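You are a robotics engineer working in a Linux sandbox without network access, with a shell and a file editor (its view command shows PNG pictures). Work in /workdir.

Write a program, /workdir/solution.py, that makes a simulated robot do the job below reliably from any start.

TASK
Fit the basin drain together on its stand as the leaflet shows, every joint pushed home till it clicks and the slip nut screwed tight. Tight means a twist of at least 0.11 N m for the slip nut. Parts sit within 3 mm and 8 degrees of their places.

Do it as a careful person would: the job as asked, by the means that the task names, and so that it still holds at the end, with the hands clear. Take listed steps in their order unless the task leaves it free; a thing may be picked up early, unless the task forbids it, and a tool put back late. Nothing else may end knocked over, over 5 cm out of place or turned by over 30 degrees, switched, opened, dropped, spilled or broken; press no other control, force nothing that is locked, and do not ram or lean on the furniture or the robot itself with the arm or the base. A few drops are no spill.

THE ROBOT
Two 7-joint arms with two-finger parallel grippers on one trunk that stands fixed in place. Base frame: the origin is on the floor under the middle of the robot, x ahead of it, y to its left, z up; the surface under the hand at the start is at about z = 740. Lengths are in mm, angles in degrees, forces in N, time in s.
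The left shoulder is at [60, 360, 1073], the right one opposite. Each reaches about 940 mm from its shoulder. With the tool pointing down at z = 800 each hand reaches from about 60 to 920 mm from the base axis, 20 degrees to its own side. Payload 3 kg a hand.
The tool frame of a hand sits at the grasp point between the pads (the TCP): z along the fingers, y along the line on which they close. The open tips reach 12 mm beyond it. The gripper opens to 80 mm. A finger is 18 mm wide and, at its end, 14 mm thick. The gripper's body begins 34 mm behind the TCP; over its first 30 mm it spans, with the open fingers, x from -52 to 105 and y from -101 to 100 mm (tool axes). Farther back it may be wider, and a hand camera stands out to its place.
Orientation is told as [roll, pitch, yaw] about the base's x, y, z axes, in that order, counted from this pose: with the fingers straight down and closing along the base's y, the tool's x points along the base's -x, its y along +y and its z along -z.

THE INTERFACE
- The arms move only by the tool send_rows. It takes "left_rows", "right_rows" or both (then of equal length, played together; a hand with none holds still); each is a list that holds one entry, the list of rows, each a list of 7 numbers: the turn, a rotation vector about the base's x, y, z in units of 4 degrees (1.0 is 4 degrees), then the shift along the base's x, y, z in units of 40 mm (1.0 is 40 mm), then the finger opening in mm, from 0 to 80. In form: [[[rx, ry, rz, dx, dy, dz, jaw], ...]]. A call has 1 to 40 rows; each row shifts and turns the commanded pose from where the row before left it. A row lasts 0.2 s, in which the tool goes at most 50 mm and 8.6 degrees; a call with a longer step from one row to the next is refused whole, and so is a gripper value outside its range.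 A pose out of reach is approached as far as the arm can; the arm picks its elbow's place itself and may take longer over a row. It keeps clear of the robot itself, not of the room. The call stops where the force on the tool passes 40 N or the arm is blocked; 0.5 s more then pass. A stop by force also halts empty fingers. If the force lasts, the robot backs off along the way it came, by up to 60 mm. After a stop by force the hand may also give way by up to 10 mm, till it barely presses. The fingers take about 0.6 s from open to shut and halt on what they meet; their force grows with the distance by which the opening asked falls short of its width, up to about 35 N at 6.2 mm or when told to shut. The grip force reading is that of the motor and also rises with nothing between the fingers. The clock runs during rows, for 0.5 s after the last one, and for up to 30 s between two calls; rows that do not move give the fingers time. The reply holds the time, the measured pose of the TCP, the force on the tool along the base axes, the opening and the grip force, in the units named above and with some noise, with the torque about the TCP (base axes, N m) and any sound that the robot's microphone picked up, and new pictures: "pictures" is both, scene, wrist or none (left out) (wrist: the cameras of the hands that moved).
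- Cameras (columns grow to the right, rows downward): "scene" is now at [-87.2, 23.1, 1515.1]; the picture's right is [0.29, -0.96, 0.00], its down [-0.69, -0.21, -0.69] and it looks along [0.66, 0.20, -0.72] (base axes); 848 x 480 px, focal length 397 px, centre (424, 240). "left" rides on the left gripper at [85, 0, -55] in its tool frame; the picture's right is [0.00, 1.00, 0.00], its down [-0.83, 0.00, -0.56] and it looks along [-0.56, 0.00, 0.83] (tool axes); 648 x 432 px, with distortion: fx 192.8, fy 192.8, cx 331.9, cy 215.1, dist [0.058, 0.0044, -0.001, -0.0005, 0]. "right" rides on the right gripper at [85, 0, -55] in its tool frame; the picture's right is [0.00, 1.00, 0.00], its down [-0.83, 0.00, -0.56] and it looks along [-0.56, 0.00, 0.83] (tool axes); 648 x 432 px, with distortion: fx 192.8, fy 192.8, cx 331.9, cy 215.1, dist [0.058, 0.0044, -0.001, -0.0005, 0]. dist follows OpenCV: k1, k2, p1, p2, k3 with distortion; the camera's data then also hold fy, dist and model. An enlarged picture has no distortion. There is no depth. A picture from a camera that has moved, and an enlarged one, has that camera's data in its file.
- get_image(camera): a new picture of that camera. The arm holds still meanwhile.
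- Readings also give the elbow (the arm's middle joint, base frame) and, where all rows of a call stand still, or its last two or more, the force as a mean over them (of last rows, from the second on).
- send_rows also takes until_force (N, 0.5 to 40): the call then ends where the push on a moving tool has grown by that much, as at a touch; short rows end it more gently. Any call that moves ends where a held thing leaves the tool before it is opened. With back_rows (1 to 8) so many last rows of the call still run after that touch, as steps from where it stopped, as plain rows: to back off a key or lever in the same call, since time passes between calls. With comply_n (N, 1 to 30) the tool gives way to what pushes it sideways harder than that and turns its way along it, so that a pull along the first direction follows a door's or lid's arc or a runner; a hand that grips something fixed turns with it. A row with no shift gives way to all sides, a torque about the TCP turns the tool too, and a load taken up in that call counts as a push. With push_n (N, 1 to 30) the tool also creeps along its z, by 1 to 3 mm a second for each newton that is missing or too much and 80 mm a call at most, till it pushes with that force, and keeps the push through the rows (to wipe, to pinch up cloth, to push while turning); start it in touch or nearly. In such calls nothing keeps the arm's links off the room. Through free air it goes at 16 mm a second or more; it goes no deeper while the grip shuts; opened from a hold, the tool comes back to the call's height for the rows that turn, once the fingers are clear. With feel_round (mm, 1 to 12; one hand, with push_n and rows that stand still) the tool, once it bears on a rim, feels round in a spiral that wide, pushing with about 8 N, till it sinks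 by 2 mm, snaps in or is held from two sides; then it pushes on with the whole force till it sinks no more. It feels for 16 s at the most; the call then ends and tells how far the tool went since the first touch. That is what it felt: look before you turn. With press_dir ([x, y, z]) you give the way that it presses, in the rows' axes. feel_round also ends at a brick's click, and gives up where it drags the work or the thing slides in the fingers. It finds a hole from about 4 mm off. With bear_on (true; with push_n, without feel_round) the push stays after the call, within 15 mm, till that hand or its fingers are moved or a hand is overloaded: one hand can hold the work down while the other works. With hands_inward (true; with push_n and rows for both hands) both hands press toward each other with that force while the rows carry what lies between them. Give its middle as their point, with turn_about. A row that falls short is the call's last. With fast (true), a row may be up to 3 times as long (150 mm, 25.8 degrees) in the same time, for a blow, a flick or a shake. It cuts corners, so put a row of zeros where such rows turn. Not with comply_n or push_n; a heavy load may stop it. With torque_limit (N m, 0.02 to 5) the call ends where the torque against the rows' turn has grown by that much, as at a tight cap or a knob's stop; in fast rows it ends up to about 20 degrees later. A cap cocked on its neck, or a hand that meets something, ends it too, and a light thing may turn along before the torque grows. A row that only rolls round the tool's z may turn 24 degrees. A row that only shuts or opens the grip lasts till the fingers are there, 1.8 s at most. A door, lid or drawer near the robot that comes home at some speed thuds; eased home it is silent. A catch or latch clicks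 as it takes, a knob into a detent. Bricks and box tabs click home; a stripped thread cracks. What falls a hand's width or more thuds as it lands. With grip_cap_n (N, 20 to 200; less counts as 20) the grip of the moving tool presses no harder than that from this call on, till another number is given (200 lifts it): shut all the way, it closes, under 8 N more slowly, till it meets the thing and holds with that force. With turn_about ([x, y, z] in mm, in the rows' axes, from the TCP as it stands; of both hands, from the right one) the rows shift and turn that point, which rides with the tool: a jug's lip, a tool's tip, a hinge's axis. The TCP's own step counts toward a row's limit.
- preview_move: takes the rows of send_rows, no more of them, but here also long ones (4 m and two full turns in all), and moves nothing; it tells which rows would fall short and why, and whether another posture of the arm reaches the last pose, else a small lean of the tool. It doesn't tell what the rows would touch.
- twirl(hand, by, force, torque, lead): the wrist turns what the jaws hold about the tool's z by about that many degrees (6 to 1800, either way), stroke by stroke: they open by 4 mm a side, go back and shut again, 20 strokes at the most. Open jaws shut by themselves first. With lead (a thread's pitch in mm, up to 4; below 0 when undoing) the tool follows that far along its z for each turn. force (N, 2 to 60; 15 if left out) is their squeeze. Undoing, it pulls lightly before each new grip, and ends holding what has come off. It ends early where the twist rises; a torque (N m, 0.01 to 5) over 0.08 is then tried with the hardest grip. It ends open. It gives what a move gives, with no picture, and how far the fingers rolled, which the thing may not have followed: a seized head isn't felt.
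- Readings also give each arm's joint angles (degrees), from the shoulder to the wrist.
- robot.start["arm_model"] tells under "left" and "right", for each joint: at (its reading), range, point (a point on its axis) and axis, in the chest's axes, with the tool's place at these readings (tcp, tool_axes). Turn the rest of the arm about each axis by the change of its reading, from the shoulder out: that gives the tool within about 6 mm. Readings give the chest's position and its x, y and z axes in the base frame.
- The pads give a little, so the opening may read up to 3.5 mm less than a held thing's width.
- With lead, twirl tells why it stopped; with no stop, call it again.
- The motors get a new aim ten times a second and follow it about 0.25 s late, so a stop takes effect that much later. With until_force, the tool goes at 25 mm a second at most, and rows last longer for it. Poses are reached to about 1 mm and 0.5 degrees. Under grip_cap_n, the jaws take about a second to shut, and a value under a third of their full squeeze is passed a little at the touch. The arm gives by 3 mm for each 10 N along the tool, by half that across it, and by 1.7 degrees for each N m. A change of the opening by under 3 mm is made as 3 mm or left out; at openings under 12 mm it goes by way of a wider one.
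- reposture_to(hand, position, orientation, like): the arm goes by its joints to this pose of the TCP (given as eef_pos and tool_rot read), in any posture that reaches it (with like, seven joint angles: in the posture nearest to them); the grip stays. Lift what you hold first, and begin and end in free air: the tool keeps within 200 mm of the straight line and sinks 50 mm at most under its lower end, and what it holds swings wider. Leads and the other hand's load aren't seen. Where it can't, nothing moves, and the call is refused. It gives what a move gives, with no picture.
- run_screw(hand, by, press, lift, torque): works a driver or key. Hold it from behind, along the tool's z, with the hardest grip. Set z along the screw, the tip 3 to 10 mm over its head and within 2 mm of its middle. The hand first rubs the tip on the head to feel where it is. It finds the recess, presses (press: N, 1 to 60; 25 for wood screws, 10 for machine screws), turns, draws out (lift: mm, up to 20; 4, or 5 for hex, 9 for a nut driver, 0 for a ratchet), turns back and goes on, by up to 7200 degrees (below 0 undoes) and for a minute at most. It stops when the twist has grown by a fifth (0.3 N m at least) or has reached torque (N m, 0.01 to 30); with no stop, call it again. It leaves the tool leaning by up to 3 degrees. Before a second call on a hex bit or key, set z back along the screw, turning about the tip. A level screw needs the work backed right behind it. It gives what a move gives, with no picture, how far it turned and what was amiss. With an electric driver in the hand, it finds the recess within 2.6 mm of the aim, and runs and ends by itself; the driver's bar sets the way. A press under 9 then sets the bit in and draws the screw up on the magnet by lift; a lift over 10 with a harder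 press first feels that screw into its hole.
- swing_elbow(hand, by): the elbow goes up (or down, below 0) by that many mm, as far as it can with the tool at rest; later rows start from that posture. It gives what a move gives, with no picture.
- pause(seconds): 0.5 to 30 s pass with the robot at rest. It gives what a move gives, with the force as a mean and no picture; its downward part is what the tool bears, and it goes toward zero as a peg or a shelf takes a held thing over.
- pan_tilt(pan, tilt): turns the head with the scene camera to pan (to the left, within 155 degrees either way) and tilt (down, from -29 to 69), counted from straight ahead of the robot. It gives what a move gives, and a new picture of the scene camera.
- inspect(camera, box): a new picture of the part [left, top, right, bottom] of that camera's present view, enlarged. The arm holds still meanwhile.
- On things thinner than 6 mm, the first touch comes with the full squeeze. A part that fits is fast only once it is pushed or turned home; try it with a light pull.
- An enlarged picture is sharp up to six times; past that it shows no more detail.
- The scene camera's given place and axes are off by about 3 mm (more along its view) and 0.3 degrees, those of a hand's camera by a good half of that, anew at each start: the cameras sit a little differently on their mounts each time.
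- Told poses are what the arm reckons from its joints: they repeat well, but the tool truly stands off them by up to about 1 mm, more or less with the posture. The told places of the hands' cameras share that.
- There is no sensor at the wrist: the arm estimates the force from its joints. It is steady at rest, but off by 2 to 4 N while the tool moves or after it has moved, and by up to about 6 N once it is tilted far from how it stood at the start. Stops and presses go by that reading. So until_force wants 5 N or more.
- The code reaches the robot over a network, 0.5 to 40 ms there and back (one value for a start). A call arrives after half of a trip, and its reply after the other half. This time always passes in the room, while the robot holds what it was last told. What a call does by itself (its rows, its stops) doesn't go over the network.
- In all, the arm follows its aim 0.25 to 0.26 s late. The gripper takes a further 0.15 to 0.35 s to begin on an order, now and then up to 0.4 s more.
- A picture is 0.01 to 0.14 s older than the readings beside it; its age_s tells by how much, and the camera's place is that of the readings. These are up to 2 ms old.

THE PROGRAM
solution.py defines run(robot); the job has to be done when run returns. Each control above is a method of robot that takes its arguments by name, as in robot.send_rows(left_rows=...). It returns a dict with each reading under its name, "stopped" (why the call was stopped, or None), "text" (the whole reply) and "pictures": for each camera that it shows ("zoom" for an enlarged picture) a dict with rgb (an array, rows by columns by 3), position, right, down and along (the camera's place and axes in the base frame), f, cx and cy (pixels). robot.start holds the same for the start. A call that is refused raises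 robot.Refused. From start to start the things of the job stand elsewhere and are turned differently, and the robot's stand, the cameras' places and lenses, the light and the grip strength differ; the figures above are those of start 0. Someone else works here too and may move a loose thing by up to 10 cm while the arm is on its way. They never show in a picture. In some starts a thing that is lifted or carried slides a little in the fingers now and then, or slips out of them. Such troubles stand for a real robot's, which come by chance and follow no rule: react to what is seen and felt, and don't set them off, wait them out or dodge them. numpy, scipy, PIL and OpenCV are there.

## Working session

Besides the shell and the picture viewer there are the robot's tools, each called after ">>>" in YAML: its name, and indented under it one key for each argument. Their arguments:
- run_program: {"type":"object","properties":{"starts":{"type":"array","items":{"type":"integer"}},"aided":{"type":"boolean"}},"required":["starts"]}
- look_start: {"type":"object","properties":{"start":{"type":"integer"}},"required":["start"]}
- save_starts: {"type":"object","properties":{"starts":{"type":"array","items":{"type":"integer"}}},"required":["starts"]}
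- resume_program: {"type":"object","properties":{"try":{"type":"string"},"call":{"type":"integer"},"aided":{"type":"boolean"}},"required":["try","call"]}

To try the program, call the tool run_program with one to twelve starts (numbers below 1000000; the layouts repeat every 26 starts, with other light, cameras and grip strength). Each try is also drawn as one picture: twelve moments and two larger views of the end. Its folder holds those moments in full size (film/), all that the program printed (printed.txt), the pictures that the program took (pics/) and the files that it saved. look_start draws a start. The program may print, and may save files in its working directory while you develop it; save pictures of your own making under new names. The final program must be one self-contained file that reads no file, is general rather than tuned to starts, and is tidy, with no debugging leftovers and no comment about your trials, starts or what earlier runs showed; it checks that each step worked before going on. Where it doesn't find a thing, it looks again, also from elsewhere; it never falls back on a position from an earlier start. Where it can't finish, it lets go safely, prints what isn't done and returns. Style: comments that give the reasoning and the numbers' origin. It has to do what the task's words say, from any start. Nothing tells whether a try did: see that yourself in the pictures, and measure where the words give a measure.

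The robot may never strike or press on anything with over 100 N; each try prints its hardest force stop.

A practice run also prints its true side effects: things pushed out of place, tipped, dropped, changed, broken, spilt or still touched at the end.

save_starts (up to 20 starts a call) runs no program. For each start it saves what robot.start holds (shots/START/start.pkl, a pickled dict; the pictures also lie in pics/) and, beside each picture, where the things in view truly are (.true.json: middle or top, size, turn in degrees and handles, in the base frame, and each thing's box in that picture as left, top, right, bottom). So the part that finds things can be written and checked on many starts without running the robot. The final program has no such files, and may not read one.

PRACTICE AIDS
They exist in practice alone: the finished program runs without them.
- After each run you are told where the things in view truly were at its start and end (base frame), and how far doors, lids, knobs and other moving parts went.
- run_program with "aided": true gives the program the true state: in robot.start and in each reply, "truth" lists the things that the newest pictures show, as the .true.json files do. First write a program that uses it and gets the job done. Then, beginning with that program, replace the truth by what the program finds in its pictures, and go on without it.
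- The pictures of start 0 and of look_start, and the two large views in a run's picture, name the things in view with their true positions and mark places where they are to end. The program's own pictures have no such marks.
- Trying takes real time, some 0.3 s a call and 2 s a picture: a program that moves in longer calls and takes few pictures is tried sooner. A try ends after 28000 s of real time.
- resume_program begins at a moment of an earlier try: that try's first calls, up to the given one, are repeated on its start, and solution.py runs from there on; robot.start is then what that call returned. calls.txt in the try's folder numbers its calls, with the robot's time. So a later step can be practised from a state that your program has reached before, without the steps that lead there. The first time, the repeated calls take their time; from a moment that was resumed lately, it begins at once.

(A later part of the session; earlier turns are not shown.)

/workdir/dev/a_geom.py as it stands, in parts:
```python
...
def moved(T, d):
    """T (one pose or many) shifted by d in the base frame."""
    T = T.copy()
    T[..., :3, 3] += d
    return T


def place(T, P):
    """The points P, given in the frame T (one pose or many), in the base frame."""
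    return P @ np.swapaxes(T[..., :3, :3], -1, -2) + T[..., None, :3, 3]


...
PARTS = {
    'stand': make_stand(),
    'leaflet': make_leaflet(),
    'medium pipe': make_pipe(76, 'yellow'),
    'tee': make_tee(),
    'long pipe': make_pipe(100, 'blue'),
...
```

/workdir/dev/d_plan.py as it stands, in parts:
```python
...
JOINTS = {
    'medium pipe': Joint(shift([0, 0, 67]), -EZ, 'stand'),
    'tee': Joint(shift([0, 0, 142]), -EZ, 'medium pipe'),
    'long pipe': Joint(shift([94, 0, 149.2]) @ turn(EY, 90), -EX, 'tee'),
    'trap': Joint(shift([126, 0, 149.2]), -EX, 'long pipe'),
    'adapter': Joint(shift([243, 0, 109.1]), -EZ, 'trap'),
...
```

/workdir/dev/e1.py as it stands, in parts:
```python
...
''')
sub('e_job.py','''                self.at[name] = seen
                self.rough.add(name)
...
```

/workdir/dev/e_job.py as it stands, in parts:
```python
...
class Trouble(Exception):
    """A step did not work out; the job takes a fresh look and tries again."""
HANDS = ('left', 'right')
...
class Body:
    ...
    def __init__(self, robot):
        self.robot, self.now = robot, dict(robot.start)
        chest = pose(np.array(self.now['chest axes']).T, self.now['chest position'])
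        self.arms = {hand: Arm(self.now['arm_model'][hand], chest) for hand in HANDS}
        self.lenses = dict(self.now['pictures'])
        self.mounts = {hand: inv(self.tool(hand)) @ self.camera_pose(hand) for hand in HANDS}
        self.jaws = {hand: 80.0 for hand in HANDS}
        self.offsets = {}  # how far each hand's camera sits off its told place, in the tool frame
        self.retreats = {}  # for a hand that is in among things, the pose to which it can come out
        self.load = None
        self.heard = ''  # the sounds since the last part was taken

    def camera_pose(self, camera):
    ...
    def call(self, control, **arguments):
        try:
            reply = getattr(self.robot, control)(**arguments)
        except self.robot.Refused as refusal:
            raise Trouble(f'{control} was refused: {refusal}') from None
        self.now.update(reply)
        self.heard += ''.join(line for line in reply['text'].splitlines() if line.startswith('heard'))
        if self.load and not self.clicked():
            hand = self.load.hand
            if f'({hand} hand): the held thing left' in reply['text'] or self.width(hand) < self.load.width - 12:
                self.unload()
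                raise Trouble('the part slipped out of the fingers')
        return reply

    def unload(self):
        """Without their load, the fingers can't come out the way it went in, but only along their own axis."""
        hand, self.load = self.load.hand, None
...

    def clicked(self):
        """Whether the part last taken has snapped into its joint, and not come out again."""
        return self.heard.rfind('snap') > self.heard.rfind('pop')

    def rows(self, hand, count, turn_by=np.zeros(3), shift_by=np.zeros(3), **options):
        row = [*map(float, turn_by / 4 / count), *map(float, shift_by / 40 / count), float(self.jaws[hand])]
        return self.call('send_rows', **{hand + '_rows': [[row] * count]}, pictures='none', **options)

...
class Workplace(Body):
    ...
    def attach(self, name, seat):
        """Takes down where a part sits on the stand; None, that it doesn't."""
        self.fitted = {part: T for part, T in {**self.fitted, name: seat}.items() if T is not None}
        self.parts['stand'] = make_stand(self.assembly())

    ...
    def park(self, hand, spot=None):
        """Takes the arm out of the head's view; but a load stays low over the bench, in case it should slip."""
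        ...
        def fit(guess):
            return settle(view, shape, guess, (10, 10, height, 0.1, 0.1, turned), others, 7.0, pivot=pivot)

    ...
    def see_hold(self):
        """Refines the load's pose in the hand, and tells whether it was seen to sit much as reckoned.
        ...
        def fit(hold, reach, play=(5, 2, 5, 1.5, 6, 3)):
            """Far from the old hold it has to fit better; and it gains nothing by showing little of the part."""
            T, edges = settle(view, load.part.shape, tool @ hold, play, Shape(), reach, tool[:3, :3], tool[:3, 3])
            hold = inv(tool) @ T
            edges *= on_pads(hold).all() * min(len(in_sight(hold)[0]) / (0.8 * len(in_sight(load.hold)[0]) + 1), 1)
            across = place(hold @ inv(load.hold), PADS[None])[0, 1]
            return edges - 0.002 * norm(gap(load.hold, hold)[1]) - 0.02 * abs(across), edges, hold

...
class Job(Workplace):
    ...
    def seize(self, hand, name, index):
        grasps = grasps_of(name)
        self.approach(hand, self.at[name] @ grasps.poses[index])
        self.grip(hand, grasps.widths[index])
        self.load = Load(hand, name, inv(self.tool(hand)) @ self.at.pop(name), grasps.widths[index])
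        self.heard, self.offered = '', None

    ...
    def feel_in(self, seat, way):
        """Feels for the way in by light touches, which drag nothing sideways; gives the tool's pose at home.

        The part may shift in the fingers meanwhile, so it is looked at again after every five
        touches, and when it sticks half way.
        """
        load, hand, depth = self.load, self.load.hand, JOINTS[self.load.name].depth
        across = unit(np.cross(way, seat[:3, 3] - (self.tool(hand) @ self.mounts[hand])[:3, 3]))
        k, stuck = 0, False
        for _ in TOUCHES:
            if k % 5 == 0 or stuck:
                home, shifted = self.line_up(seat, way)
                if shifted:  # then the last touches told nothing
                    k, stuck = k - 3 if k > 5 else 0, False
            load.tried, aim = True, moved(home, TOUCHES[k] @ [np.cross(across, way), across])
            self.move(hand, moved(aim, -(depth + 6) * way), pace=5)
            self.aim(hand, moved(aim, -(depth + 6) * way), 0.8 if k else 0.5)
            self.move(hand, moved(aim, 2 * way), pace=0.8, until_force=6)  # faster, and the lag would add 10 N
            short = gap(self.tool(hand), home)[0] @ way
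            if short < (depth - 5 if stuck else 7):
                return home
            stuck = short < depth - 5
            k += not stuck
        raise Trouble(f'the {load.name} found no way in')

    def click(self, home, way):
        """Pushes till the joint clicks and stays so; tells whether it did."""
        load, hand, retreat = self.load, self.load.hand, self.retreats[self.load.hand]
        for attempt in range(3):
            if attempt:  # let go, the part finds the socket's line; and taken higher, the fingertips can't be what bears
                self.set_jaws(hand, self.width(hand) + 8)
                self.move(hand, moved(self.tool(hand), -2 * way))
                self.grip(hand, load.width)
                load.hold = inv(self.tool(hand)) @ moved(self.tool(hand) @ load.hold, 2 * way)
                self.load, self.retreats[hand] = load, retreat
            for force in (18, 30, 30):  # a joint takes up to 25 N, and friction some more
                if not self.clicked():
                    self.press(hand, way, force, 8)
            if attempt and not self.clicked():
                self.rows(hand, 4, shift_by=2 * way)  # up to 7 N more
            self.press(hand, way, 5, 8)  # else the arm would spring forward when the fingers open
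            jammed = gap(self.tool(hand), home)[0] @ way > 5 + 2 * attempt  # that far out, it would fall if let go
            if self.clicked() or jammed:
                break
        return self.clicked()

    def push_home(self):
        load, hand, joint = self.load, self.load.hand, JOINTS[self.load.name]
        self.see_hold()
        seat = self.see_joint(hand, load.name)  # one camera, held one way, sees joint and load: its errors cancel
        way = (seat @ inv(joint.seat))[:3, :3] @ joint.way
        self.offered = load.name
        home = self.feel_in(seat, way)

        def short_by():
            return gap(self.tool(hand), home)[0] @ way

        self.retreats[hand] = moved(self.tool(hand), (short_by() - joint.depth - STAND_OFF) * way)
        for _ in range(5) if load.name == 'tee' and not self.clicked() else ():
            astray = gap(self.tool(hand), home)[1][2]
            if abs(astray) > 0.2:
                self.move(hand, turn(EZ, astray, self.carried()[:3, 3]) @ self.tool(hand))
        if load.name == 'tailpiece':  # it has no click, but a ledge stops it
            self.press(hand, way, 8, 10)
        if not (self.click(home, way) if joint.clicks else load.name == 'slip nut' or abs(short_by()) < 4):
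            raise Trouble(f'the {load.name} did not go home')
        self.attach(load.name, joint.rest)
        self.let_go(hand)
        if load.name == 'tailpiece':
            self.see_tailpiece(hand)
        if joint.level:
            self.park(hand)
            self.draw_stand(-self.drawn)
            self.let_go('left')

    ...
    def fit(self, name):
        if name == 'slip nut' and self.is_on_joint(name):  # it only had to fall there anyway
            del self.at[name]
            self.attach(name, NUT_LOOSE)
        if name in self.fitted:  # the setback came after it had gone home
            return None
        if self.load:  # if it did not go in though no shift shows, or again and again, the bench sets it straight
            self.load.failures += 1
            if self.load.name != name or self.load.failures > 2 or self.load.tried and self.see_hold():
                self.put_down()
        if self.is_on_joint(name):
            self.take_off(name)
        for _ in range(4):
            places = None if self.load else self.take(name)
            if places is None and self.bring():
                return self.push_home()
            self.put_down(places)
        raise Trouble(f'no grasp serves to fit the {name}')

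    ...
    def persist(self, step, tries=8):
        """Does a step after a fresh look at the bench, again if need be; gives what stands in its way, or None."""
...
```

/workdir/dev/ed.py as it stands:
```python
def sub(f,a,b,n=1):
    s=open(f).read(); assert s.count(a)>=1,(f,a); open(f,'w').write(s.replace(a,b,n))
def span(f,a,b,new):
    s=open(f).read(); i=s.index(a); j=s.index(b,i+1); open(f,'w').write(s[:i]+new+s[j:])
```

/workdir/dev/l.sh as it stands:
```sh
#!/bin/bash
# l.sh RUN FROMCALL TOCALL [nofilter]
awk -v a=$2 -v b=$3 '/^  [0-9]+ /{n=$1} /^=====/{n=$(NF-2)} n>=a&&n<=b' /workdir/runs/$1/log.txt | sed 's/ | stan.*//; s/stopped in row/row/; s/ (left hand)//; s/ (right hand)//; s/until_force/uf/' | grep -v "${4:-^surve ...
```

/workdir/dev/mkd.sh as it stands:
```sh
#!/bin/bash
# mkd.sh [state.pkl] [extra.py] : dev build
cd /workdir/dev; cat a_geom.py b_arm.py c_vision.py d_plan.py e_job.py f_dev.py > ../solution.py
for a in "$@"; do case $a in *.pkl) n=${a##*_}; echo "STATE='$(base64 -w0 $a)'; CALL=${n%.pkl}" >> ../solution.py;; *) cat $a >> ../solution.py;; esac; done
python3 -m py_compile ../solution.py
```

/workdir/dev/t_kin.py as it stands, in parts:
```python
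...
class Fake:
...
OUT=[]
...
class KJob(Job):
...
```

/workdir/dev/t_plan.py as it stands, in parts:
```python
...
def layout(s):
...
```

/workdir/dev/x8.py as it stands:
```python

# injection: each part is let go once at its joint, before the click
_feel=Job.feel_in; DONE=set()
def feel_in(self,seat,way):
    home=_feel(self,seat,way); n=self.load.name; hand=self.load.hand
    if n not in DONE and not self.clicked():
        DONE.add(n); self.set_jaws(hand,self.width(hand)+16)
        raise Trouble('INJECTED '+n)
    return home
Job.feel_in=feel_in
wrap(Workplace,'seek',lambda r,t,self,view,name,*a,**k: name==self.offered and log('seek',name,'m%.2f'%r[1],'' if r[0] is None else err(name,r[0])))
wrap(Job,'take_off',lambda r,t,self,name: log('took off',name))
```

```bash
cd /workdir/dev; python3 - <<'E'
from ed import *
sub('e_job.py',"""        self.heard += ''.join(line for line in reply['text'].splitlines() if line.startswith('heard'))
""","""        sounds = ''.join(line for line in reply['text'].splitlines() if line.startswith('heard'))
        self.clicks += sounds.count('snap') - sounds.count('pop')
""")
sub('e_job.py',"""        self.heard = ''  # the sounds since the last part was taken
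""","""        self.clicks = 0  # joints heard to snap home since the last part was taken, less those heard to pop apart
""")
sub('e_job.py',"""        if self.load and not self.clicked():
""","""        if self.load and self.clicks < 1:
""")
sub('e_job.py',"""                raise Trouble('the part slipped out of the fingers')
        return reply
""","""                raise Trouble('the part slipped out of the fingers')
        if 'pop' in sounds:
            raise Trouble('a joint came apart')
        return reply
""")
span('e_job.py',"    def clicked(self):","    def rows(self","")
sub('e_job.py',"self.heard, self.offered = '', None","self.clicks, self.offered = 0, None")
sub('e_job.py',"                if not self.clicked():","                if self.clicks < 1:")
sub('e_job.py',"attempt and not self.clicked()","attempt and self.clicks < 1")
sub('e_job.py',"""> 5 + 2 * attempt  # that far out, it would fall if let go
            if self.clicked() or jammed:
                break
        return self.clicked()""","""> 8 + 2 * attempt  # that far out, it might fall if let go
            if self.clicks > 0 or jammed:
                break
        return self.clicks > 0""")
sub('e_job.py',"load.name == 'tee' and not self.clicked()","load.name == 'tee' and self.clicks < 1")
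sub('e_job.py','"""Pushes till the joint clicks and stays so; tells whether it did."""','"""Pushes till the joint clicks; tells whether it did."""')
sub('e_job.py',"""        The part may shift in the fingers meanwhile, so it is looked at again after every five
        touches, and when it sticks half way.
""","""        The part may shift in the fingers meanwhile, so it is looked at again after every five
        touches, and when it sticks on the way in.  From half way on it is rather pushed on than drawn
        back, as a wedged part can pull the one before it out.
""")
sub('e_job.py',"""            if short < (depth - 5 if stuck else 7):
""","""            if short < (depth - 5 if stuck else 7) or short < 10.5 and self.see_hold():
""")
sub('e_job.py',"""        if name in self.fitted:  # the setback came after it had gone home
            return None
""","""        if name in self.fitted:  # the setback came after it had gone home
            return None
        onto = JOINTS[name].onto
        if self.clicks < 0 and [onto] == list(self.fitted)[-1:]:  # drawn back, it has pulled the part before it out
            self.attach(onto, None)
            self.clicks, self.offered = 0, onto
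        if onto in JOINTS:
            self.fit(onto)
""")
sub('x8.py',"not self.clicked()","self.clicks<1")
E
grep -n "clicked\|heard" e_job.py; sed -n '/def unload/,/def move/p;/    def fit(self, name)/,/def see_nut/p' e_job.py
```

```text
41:        self.clicks = 0  # joints heard to snap home since the last part was taken, less those heard to pop apart
78:        sounds = ''.join(line for line in reply['text'].splitlines() if line.startswith('heard'))
    def unload(self):
        """Without their load, the fingers can't come out the way it went in, but only along their own axis."""
        hand, self.load = self.load.hand, None
        if hand in self.retreats:
            self.retreats[hand] = backed(self.tool(hand), BACK_OFF)

    def rows(self, hand, count, turn_by=np.zeros(3), shift_by=np.zeros(3), **options):
        row = [*map(float, turn_by / 4 / count), *map(float, shift_by / 40 / count), float(self.jaws[hand])]
        return self.call('send_rows', **{hand + '_rows': [[row] * count]}, pictures='none', **options)

    def move(self, hand, T, pace=20.0, spin=6.0, about=np.zeros(3), **options):
    def fit(self, name):
        if name == 'slip nut' and self.is_on_joint(name):  # it only had to fall there anyway
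            del self.at[name]
            self.attach(name, NUT_LOOSE)
        if name in self.fitted:  # the setback came after it had gone home
            return None
        onto = JOINTS[name].onto
        if self.clicks < 0 and [onto] == list(self.fitted)[-1:]:  # drawn back, it has pulled the part before it out
            self.attach(onto, None)
            self.clicks, self.offered = 0, onto
        if onto in JOINTS:
            self.fit(onto)
        if self.load:  # if it did not go in though no shift shows, or again and again, the bench sets it straight
            self.load.failures += 1
            if self.load.name != name or self.load.failures > 2 or self.load.tried and self.see_hold():
                self.put_down()
        if self.is_on_joint(name):
            self.take_off(name)
        for _ in range(4):
            places = None if self.load else self.take(name)
            if places is None and self.bring():
                return self.push_home()
            self.put_down(places)
        raise Trouble(f'no grasp serves to fit the {name}')

    # ---- screwing the nut down

    def see_nut(self, hand):
```

```bash
cd /workdir/dev; cat > o2.py <<'E'
from t_kin import *
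st,at=layout(12); r=Fake(st); j=KJob(r); was=at['long pipe']
for h in HANDS: j.park(h)
j.at=at; j.wall=731; j.front=min(place(T,PARTS[n].skin)[:,0].min() for n,T in at.items())
for n in ('medium pipe','tee','long pipe'): j.at.pop(n); j.attach(n,JOINTS[n].seat)
S={'k':0}; fi=Job.feel_in
def feel_in(s,*a):
    h=fi(s,*a)
    if S['k']==0: S['k']=1; raise Trouble('pop')
    return h
Job.feel_in=feel_in
def survey(s):
    for h in HANDS: s.park(h)
    if S['k']==1: S['k']=2; s.clicks=-1
    elif S['k']==2 and not s.load: S['k']=3; s.at['long pipe']=was
KJob.survey=survey
print(j.persist(functools.partial(j.fit,'trap')),OUT,list(j.fitted))
# a part on its joint, for each joint
for name in JOINTS:
    st,at=layout(5); r=Fake(st); j=KJob(r); OUT.clear()
    for h in HANDS: j.park(h)
    j.at=at; j.wall=731; j.front=min(place(T,PARTS[n].skin)[:,0].min() for n,T in at.items())
    for n in list(JOINTS)[:list(JOINTS).index(name)]: j.at.pop(n); j.attach(n,JOINTS[n].rest)
    j.at[name]=at['stand']@moved(JOINTS[name].rest,-2*JOINTS[name].way); j.offered=name
    print(name,j.persist(functools.partial(j.fit,name),tries=1),OUT,name in j.fitted,flush=True)
E
OMP_NUM_THREADS=1 python3 o2.py; sed -i "s/DONE=set()/DONE={'medium pipe','tee','long pipe'}/" x8.py; ./mkd.sh x8.py
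```

```text
Setback: pop.
Setback: the long pipe is nowhere to be seen.
None ['tra:r>', 'tra:r', 'lon:r', 'd71', 'd71', 'tra:r'] ['medium pipe', 'tee', 'long pipe', 'trap']
medium pipe None [] True
tee None [] True
long pipe None [] True
trap None [] True
adapter None [] True
tailpiece None [] True
slip nut None [] True
short pipe None [] True
cap None [] True
```

>>> run_program:
  starts: [170,176]
  aided: true

```text
start 170: the program ran to its end; ended at 576 s after 370 calls; force stops 1, the hardest at 53 N; side effects: drain trap is still touched; picture: runs/049_start170/film.png
truly, at the start (base frame, mm): drain stand middle [805.0, 219.0, 763.0], turned -103.0 degrees; chrome tailpiece middle [697.0, 507.0, 795.0], turned 91.0 degrees; medium drain pipe middle [595.0, 420.0, 764.0], turned 117.0 degrees; sanitary tee middle [806.0, 543.0, 768.0], turned -76.0 degrees; long drain pipe middle [621.0, 8.0, 790.0], turned -99.0 degrees; drain trap middle [781.0, -105.0, 769.0], turned -180.0 degrees; trap adapter middle [647.0, 212.0, 763.0], turned -99.0 degrees; slip nut middle [651.0, 327.0, 748.0], turned 114.0 degrees; short drain pipe middle [652.0, 101.0, 764.0], turned 163.0 degrees; test cap middle [661.0, 616.0, 750.0], turned 166.0 degrees; lead plug middle [617.0, -480.0, 746.0], turned -90.0 degrees
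truly, at the end (base frame, mm): drain stand middle [787.0, 147.0, 763.0], turned -104.0 degrees; chrome tailpiece middle [697.0, 507.0, 795.0], turned 91.0 degrees; medium drain pipe middle [811.0, 247.0, 807.0], turned 92.0 degrees; sanitary tee middle [807.0, 231.0, 883.0], turned -103.0 degrees; long drain pipe middle [790.0, 155.0, 890.0], turned 168.0 degrees; drain trap middle [712.0, -196.0, 818.0], turned 27.0 degrees; trap adapter middle [647.0, 212.0, 763.0], turned -99.0 degrees; slip nut middle [651.0, 327.0, 748.0], turned 114.0 degrees; short drain pipe middle [652.0, 101.0, 764.0], turned 163.0 degrees; test cap middle [661.0, 616.0, 750.0], turned 166.0 degrees; lead plug middle [695.0, -480.0, 746.0], turned -90.0 degrees; lead plug middle [617.0, -480.0, 746.0], turned -90.0 degrees; lead plug middle [656.0, -530.0, 746.0], turned -90.0 degrees; lead plug middle [578.0, -529.0, 746.0], turned -90.0 degrees
Setback: the part slipped out of the fingers.
Setback: the joint is out of reach as the trap sits in the fingers.
Setback: INJECTED trap.
Setback: a joint came apart.
Setback: the right arm met something on its way.
Setback: no place to put the trap down.
Setback: no place to put the trap down.
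Setback: no place to put the trap down.
Stopped, as no place to put the trap down.  Not done: fit the trap; fit the adapter; fit the tailpiece; fit the slip nut; tighten the slip nut; fit the short pipe; fit the cap; put the stand back
Setback: no place to put the trap down.
Setback: no place to put the trap down.
180 the part slipped out of the fingers; 235 the joint is out of reach as the trap sits in the fingers; 321 INJECTED trap; 350 a joint came apart; 360 the right arm met something on its way; 362 no pl

start 176: the program ran to its end; ended at 2851 s after 1777 calls; force stops 0; side effects: none; picture: runs/049_start176/film.png
truly, at the start (base frame, mm): drain stand middle [772.0, 202.0, 763.0], turned -107.0 degrees; chrome tailpiece middle [869.0, 421.0, 795.0], turned -178.0 degrees; medium drain pipe middle [601.0, 293.0, 764.0], turned 83.0 degrees; sanitary tee middle [713.0, 432.0, 795.0], turned -1.0 degrees; long drain pipe middle [589.0, 45.0, 764.0], turned -170.0 degrees; drain trap middle [753.0, -122.0, 769.0], turned -176.0 degrees; trap adapter middle [593.0, 442.0, 763.0], turned -17.0 degrees; slip nut middle [618.0, 545.0, 748.0], turned 156.0 degrees; short drain pipe middle [594.0, 203.0, 764.0], turned 13.0 degrees; test cap middle [715.0, 638.0, 750.0], turned -74.0 degrees
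truly, at the end (base frame, mm): drain stand middle [766.0, 200.0, 763.0], turned -108.0 degrees; chrome tailpiece middle [722.0, 66.0, 910.0], turned 117.0 degrees; medium drain pipe middle [798.0, 298.0, 807.0], turned 124.0 degrees; sanitary tee middle [793.0, 282.0, 882.0], turned -108.0 degrees; long drain pipe middle [769.0, 208.0, 889.0], turned 162.0 degrees; drain trap middle [736.0, 108.0, 839.0], turned 148.0 degrees; trap adapter middle [722.0, 66.0, 872.0], turned 25.0 degrees; slip nut middle [722.0, 66.0, 891.0], turned -149.0 degrees; short drain pipe middle [798.0, 298.0, 948.0], turned 27.0 degrees; test cap middle [593.0, -72.0, 750.0], turned 135.0 degrees
Setback: the medium pipe is not where it was.
Setback: INJECTED trap.
Setback: INJECTED adapter.
Setback: INJECTED tailpiece.
Setback: INJECTED slip nut.
Setback: INJECTED short pipe.
Setback: the part slipped out of the fingers.
Setback: the part slipped out of the fingers.
Setback: the cap found no way in.
Setback: the cap found no way in.
Setback: the cap found no way in.
Setback: the cap found no way in.
Setback: the cap found no way in.
Setback: the cap found no way in.
Setback: the cap found no way in.
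Stopped, as the cap found no way in.  Not done: fit the cap; put the stand back
12 the medium pipe is not where it was; 191 INJECTED trap; 292 INJECTED adapter; 358 INJECTED tailpiece; 420 INJECTED slip nut; 578 INJECTED short pipe; 601 the part slipped out of the fingers; 653 th
```

```bash
cd /workdir/dev
grep -n "TROUBLE\|=====\|^seek\|took off" ../runs/049_start176/log.txt | cut -c1-110 | sed -n 1,60p; W=170 ./l.sh 049_start176 590 660 | head -70
```

```text
1:===== medium pipe call 0 cpu 0
25:TROUBLE 12 the medium pipe is not where it was
74:===== tee call 57 cpu 28
114:===== long pipe call 92 cpu 32
173:===== trap call 146 cpu 39
223:TROUBLE 191 INJECTED trap
237:seek trap m0.81 [721.2  86.4 837.6] err[ 0.2  0.4 -0.4]
255:seek trap m0.75 [720.1  85.7 838.2] err[-0.9 -0.3  0.2]
264:took off trap
307:===== adapter call 260 cpu 57
343:TROUBLE 292 INJECTED adapter
351:seek adapter m0.76 [724.   65.7 875.4] err[-4.  -0.3  2.4]
360:seek adapter m0.77 [726.   65.2 872.4] err[-2.  -0.8 -0.6]
365:took off adapter
390:===== tailpiece call 326 cpu 65
426:TROUBLE 358 INJECTED tailpiece
434:seek tailpiece m0.44 [726.5  66.1 908.9] err[-0.5  0.1 -1.1]
440:seek tailpiece m0.71 [725.1  66.  908.2] err[-1.9  0.  -1.8]
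450:seek tailpiece m0.68 [726.3  66.1 909.3] err[-0.7  0.1 -0.7]
455:took off tailpiece
472:===== slip nut call 387 cpu 76
509:TROUBLE 420 INJECTED slip nut
517:seek slip nut m0.37 [725.8  64.7 897.8] err[-1.2 -1.3 -0.2]
523:seek slip nut m0.59 [726.3  67.3 898.1] err[-0.7  1.3  0.1]
530:seek slip nut m0.00 
537:seek slip nut m0.53 [724.6  65.  898. ] err[-2.4 -1.   0. ]
540:===== tighten call 434 cpu 81
678:===== short pipe call 546 cpu 87
714:TROUBLE 578 INJECTED short pipe
722:seek short pipe m0.41 [797.7 297.4 949.1] err[-0.3  0.4  0.1]
728:seek short pipe m0.22 [799.  298.3 966.5] err[ 1.   1.3 17.5]
735:seek short pipe m0.14 [797.2 298.9 947.7] err[-0.8  1.9 -1.3]
742:seek short pipe m0.00 
752:seek short pipe m0.81 [797.4 297.3 948.6] err[-0.6  0.3 -0.4]
757:took off short pipe
759:TROUBLE 601 the part slipped out of the fingers
766:seek short pipe m0.85 [756.  546.4 764.1] err[0.  0.4 0.1]
776:seek short pipe m0.89 [755.9 546.6 763.6] err[-0.1  0.6 -0.4]
807:===== cap call 636 cpu 99
825:TROUBLE 653 the part slipped out of the fingers
957:TROUBLE 781 the cap found no way in
991:seek cap m0.87 [590.2 214.7 749.2] err[ 0.2  1.7 -0.8]
1111:TROUBLE 928 the cap found no way in
1145:seek cap m0.87 [591.2 214.5 749.1] err[-0.8  1.5 -0.9]
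1277:TROUBLE 1087 the cap found no way in
1320:seek cap m0.77 [589.1 -70.  749.2] err[ 0.1  1.  -0.8]
1444:TROUBLE 1247 the cap found no way in
1487:seek cap m0.81 [589.3 -71.  749.2] err[ 0.3  1.  -0.8]
1619:TROUBLE 1415 the cap found no way in
1647:seek cap m0.85 [589.8 379.3 749.1] err[-1.2  1.3 -0.9]
1776:TROUBLE 1565 the cap found no way in
1821:seek cap m0.69 [590.1 -69.7 749. ] err[-1.9  1.3 -1. ]
1959:TROUBLE 1741 the cap found no way in
1960:===== end call 1741 cpu 168
search short pipe v591 m0.00 0.1s
settle short pipe v591 e0.00 moved [0. 0. 0.] [0. 0. 0.] [797.9 296.9 948.8] err[-0.1 -0.1 -0.2] yaw-108.2
settle short pipe v591 e0.00 moved [0. 0. 0.] [0. 0. 0.] [797.9 296.9 956.8] err[-0.1 -0.1 7.8] yaw-108.2
settle short pipe v591 e0.00 moved [0. 0. 0.] [0. 0. 0.] [797.9 296.9 964.8] err[-0.1 -0.1 15.8] yaw-108.2
seek short pipe m0.00 
 593 send l t1051 [ 449.9 480.1 1170.1] [ 0.1 0.1 -0.1] F [ 0. -0.2 2. ] w68.4 
search short pipe v596 m0.76 [797.4 297.3 948.6] err[-0.6 0.3 -0.4] 0.2s
settle short pipe v596 e0.92 moved [-0.6 0.4 -0.2] [-0. -0.3 0. ] [797.4 297.3 948.6] err[-0.6 0.3 -0.4] yaw-108.2
settle short pipe v596 e0.91 moved [-0.4 0.5 -7.9] [-0. -0.3 0. ] [797.6 297.3 949. ] err[-0.4 0.3 -0. ] yaw-108.2
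settle short pipe v596 e0.35 moved [-1.3 0.1 -1.4] [ 1.3 -0.9 0. ] [796.7 297. 963.4] err[-1.3 -0. 14.4] yaw-108.2
seek short pipe m0.81 [797.4 297.3 948.6] err[-0.6 0.3 -0.4]
 597 send l t1057 [ 796.4 298.3 1038.6] [ 0.1 0.6 -168.1] F [-0.2 0.3 2.9] w68.4 
 598 send l t1060 {'uf': 14} [796.7 296.8 967.1] [ 0. 0. -168.1] F [-0.4 -0.9 2. ] w68.4 shor [798, 297, 949] y82.0 t0
 599 send l t1062 [796.8 296.9 967.1] [ 0. 0. -168.1] F [-0.5 -0.8 2.3] w47.6 
 600 send l t1064 [ 796.5 296.5 1007.1] [ 0. 0.1 -168.1] F [-0.4 -1.4 0.2] w47.6 
took off short pipe
TROUBLE 601 the part slipped out of the fingers
search short pipe v605 m0.85 [756. 546.4 764.1] err[0. 0.4 0.1] 0.3s
settle short pipe v605 e0.25 moved [1.5 0.2 2.2] [0.9 0.3 0. ] [799.4 297.1 951.1] err[ 43.4 -248.9 187.1] yaw-108.2
settle short pipe v605 e0.28 moved [-0.3 1. -0. ] [0.5 0.5 0. ] [797.6 297.9 956.8] err[ 41.6 -248.1 192.8] yaw-108.2
settle short pipe v605 e0.22 moved [-1.8 0.6 -2.5] [ 0. -0.6 -0. ] [796.1 297.5 962.3] err[ 40.1 -248.5 198.3] yaw-108.2
seek short pipe m0.85 [756. 546.4 764.1] err[0. 0.4 0.1]
plan short pipe ('left', 'hold', array([ 0., 3., -7.]), 'z', array([-0., -0., -1.]), 'q', array([-15., 45., 0., 85., 0., 50., 57.]), None) 0.1s
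 606 send l t1073 [ 450. 480.5 1169.7] [ 0. 0. -0.2] F [ 1.5 -1.6 1.7] w68.0 
search short pipe v609 m0.89 [755.9 546.6 763.6] err[-0.1 0.6 -0.4] 0.3s
settle short pipe v609 e0.00 moved [0. 0. 0.] [0. 0. 0.] [797.9 296.9 948.8] err[ 41.9 -249.1 184.8] yaw-108.2
settle short pipe v609 e0.00 moved [0. 0. 0.] [0. 0. 0.] [797.9 296.9 956.8] err[ 41.9 -249.1 192.8] yaw-108.2
settle short pipe v609 e0.00 moved [0. 0. 0.] [0. 0. 0.] [797.9 296.9 964.8] err[ 41.9 -249.1 200.8] yaw-108.2
seek short pipe m0.89 [755.9 546.6 763.6] err[-0.1 0.6 -0.4]
 610 send l t1078 [753.3 539.9 836.8] [ 0.1 0.1 71.7] F [-1.4 0.6 0.6] w68.0 
 611 send l t1081 {'uf': 14} [754.3 539.9 766.3] [-0.2 -0.5 71.7] F [ 0.1 -0.7 0.5] w68.0 shor [756, 546, 764] y-18.0 t90
 612 send l t1082 [753.3 540.4 766.5] [ 0.1 0.2 72.2] F [ 0.6 0.4 -0.3] w68.0 
 613 send l t1084 [753.2 540.4 766.3] [ 0.1 0.2 72.2] F [ 0.5 0.4 -0.3] w46.0 
 614 send l t1085 [753.6 539.8 806.8] [ 0.1 0.2 72.2] F [ 1.2 -0.7 1.6] w46.0 
hold short pipe v615 0.87 best 0.87 n12 moved [-0.6 0.8 0.8] [ 0. 0. -0.1] [755.7 546.8 803.3] err[-0.3 0.8 -0.7]
hold short pipe v625 0.88 best 0.88 n12 moved [ 1. -0.1 0.8] [-0. 0. -0.] [ 856.7 308.2 1014.2] err[-0.3 -0.8 0.2]
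settle stand v626 e0.66 moved [-0.2 0.7 -0.1] [-0. 0. -0.2] [765.6 200.3 763.5] err[-0.4 0.3 0.5] yaw-108.4
settle stand v626 e0.66 moved [-0.2 0.7 -0.1] [-0. 0. -0.2] [765.6 200.3 763.5] err[-0.4 0.3 0.5] yaw-108.4
settle tee v626 e0.85 moved [-0.2 0. 0.1] [-0.1 0.1 -0. ] [792.3 281. 882.1] err[-0.7 -1. 0.1] yaw-108.4
 627 send l t1099 {'uf': 20} [796.9 302.5 994.2] [ 62.5 89.9 164.3] F [1.5 5.2 1.7] w46.0 shor [798, 299, 988] y28.0 t0
hold short pipe v628 0.88 best 0.88 n12 moved [0.3 0. 0. ] [ 0. -0.2 -0. ] [797.8 298.3 988.1] err[-0.2 -0.7 0.1]
 629 send l t1101 [797.5 302.1 977.5] [ 146.7 89.5 -111.5] F [2.3 6.4 2.3] w46.0 
 630 send l t1102 [797.6 302.2 978.2] [ 145.2 89.5 -113. ] F [1.7 7. 2. ] w46.0 
 631 send l t1109 {'uf': 6} [797.6 301.2 955.5] [ 144.9 89.5 -113.3] F [1.3 5.6 3.6] w46.0 ['row 33: FORCE'] shor [798, 298, 950] y28.0 t0
dip short pipe off [ 0.5 -0.8 0. ] short 1.4
 632 send l t1111 {'push_n': 18} [797.4 301.2 955.2] [169.7 89.3 -88.6] F [ 2. 5.7 17.4] w46.0 shor [798, 298, 949] y27.0 t0
 633 send l t1113 {'push_n': 30} [797.3 300.9 954.3] [-177.9 89.3 -76.1] F [ 6.5 6.8 30.3] w46.0 ['heard: snap'] shor [798, 298, 948] y28.0 t0
 634 send l t1115 {'push_n': 5} [797.5 300.8 954.4] [168.4 89.3 -89.9] F [2.3 4.6 3.3] w46.0 shor [798, 298, 948] y27.0 t0
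 635 send l t1116 [796.5 301.9 954.1] [ 132. 89.2 -126.2] F [2.6 5.4 2.1] w62.0 
 636 send l t1118 [786.1 350.1 953.1] [ 132. 89.2 -126.2] F [1.3 6.3 2.6] w62.0 
===== cap call 636 cpu 99
plan cap ('left', 'hold', array([-0.5, -0.5, 16.9]), 'z', array([ 0.2, 0.2, -1. ]), 'q', array([-20., 37., -3., 105., -10., 24., 32.]), None) 0.1s
 642 send l t1125 [ 449.9 480.1 1170. ] [ 0.1 -0.1 0. ] F [-0.1 -0.8 1. ] w75.2 
search cap v645 m0.92 [714.3 639. 749. ] err[-0.7 1. -1. ] 0.4s
 646 send l t1129 [701.1 625.2 824.1] [ -0.3 -15.1 45.3] F [-0.2 1.1 1.6] w75.2 
 647 send l t1133 {'uf': 14} [713.5 638.6 756. ] [ 0. -14.8 45.2] F [-0.5 -1.3 1.3] w75.2 cap [715, 638, 750] y-74.0 t0
 648 send l t1134 [713.6 639. 756.1] [ 0. -14.8 44.8] F [-0.6 -2.1 0.2] w54.4 
 649 send l t1136 [713.4 638.7 795.8] [ 0. -14.8 44.9] F [-0.3 -1.3 1.3] w54.4 
hold cap v650 0.85 best 0.86 n12 moved [ 0. 0.7 -0. ] [-0.2 -0.2 0.1] [713.6 639.2 788.7] err[ 0.6 1.2 -1.3]
TROUBLE 653 the part slipped out of the fingers
search cap v657 m0.82 [763.6 559.2 749.7] err[ 0.6 1.2 -0.3] 0.6s
plan cap ('left', 'hold', array([ 0., 0., 17.]), 'z', array([-0., -0., -1.]), 'q', array([ -16., 48., 0., 80., 0., 52., -166.]), None) 0.1s
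 658 send l t1147 [ 449.5 479.9 1169.6] [0. 0.2 0.1] F [-0.8 0.2 1.2] w75.2 
search cap v661 m0.70 [761.6 557.2 749.3] err[-1.4 -0.8 -0.7] 0.3s
```

```bash
cd /workdir/dev; wc -l *.py | tail -50; cat l.sh; cat mk.sh; cat mkd.sh; ls /workdir/runs | tail
```

```text
    91 geo0.py
    19 h1.py
    54 h2.py
    11 h3.py
    11 lib.py
    12 mont.py
     3 o1.py
    25 o2.py
    15 o3.py
    17 o4.py
    10 off.py
    41 p1.py
    17 pz.py
    29 rec.py
    11 s1.py
     5 s2.py
     9 s3.py
     6 s4.py
    33 s5.py
    15 sl.py
    13 st1.py
    10 st2.py
     5 stop.py
    11 summ.py
    12 t2.py
    13 t3.py
     9 t4.py
    12 t5.py
     3 t6.py
    20 t_arm.py
    10 t_cmp.py
    35 t_drop.py
    15 t_false.py
    16 t_hold.py
    56 t_kin.py
    27 t_look.py
    24 t_part.py
    28 t_plan.py
    16 t_rest.py
    14 t_survey.py
    11 x.py
    30 x1.py
    26 x2.py
    12 x3.py
    30 x4.py
    21 x5.py
    21 x6.py
    10 x7.py
    12 x8.py
  7839 total
#!/bin/bash
# l.sh RUN FROMCALL TOCALL [nofilter]
awk -v a=$2 -v b=$3 '/^  [0-9]+ /{n=$1} /^=====/{n=$(NF-2)} n>=a&&n<=b' /workdir/runs/$1/log.txt | sed 's/ | stan.*//; s/stopped in row/row/; s/ (left hand)//; s/ (right hand)//; s/until_force/uf/' | grep -v "${4:-^survey\|repo}" | tr -s ' ' | cut -c1-${W:-210}
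#!/bin/bash
# usage: mk.sh files... -> solution.py
cd /workdir/dev; cat "$@" > ../solution.py
#!/bin/bash
# mkd.sh [state.pkl] [extra.py] : dev build
cd /workdir/dev; cat a_geom.py b_arm.py c_vision.py d_plan.py e_job.py f_dev.py > ../solution.py
for a in "$@"; do case $a in *.pkl) n=${a##*_}; echo "STATE='$(base64 -w0 $a)'; CALL=${n%.pkl}" >> ../solution.py;; *) cat $a >> ../solution.py;; esac; done
python3 -m py_compile ../solution.py
043_start171
043_start175
043_start176
044_start168
045_start168
046_start168
047_start168
048_start168
049_start170
049_start176
```

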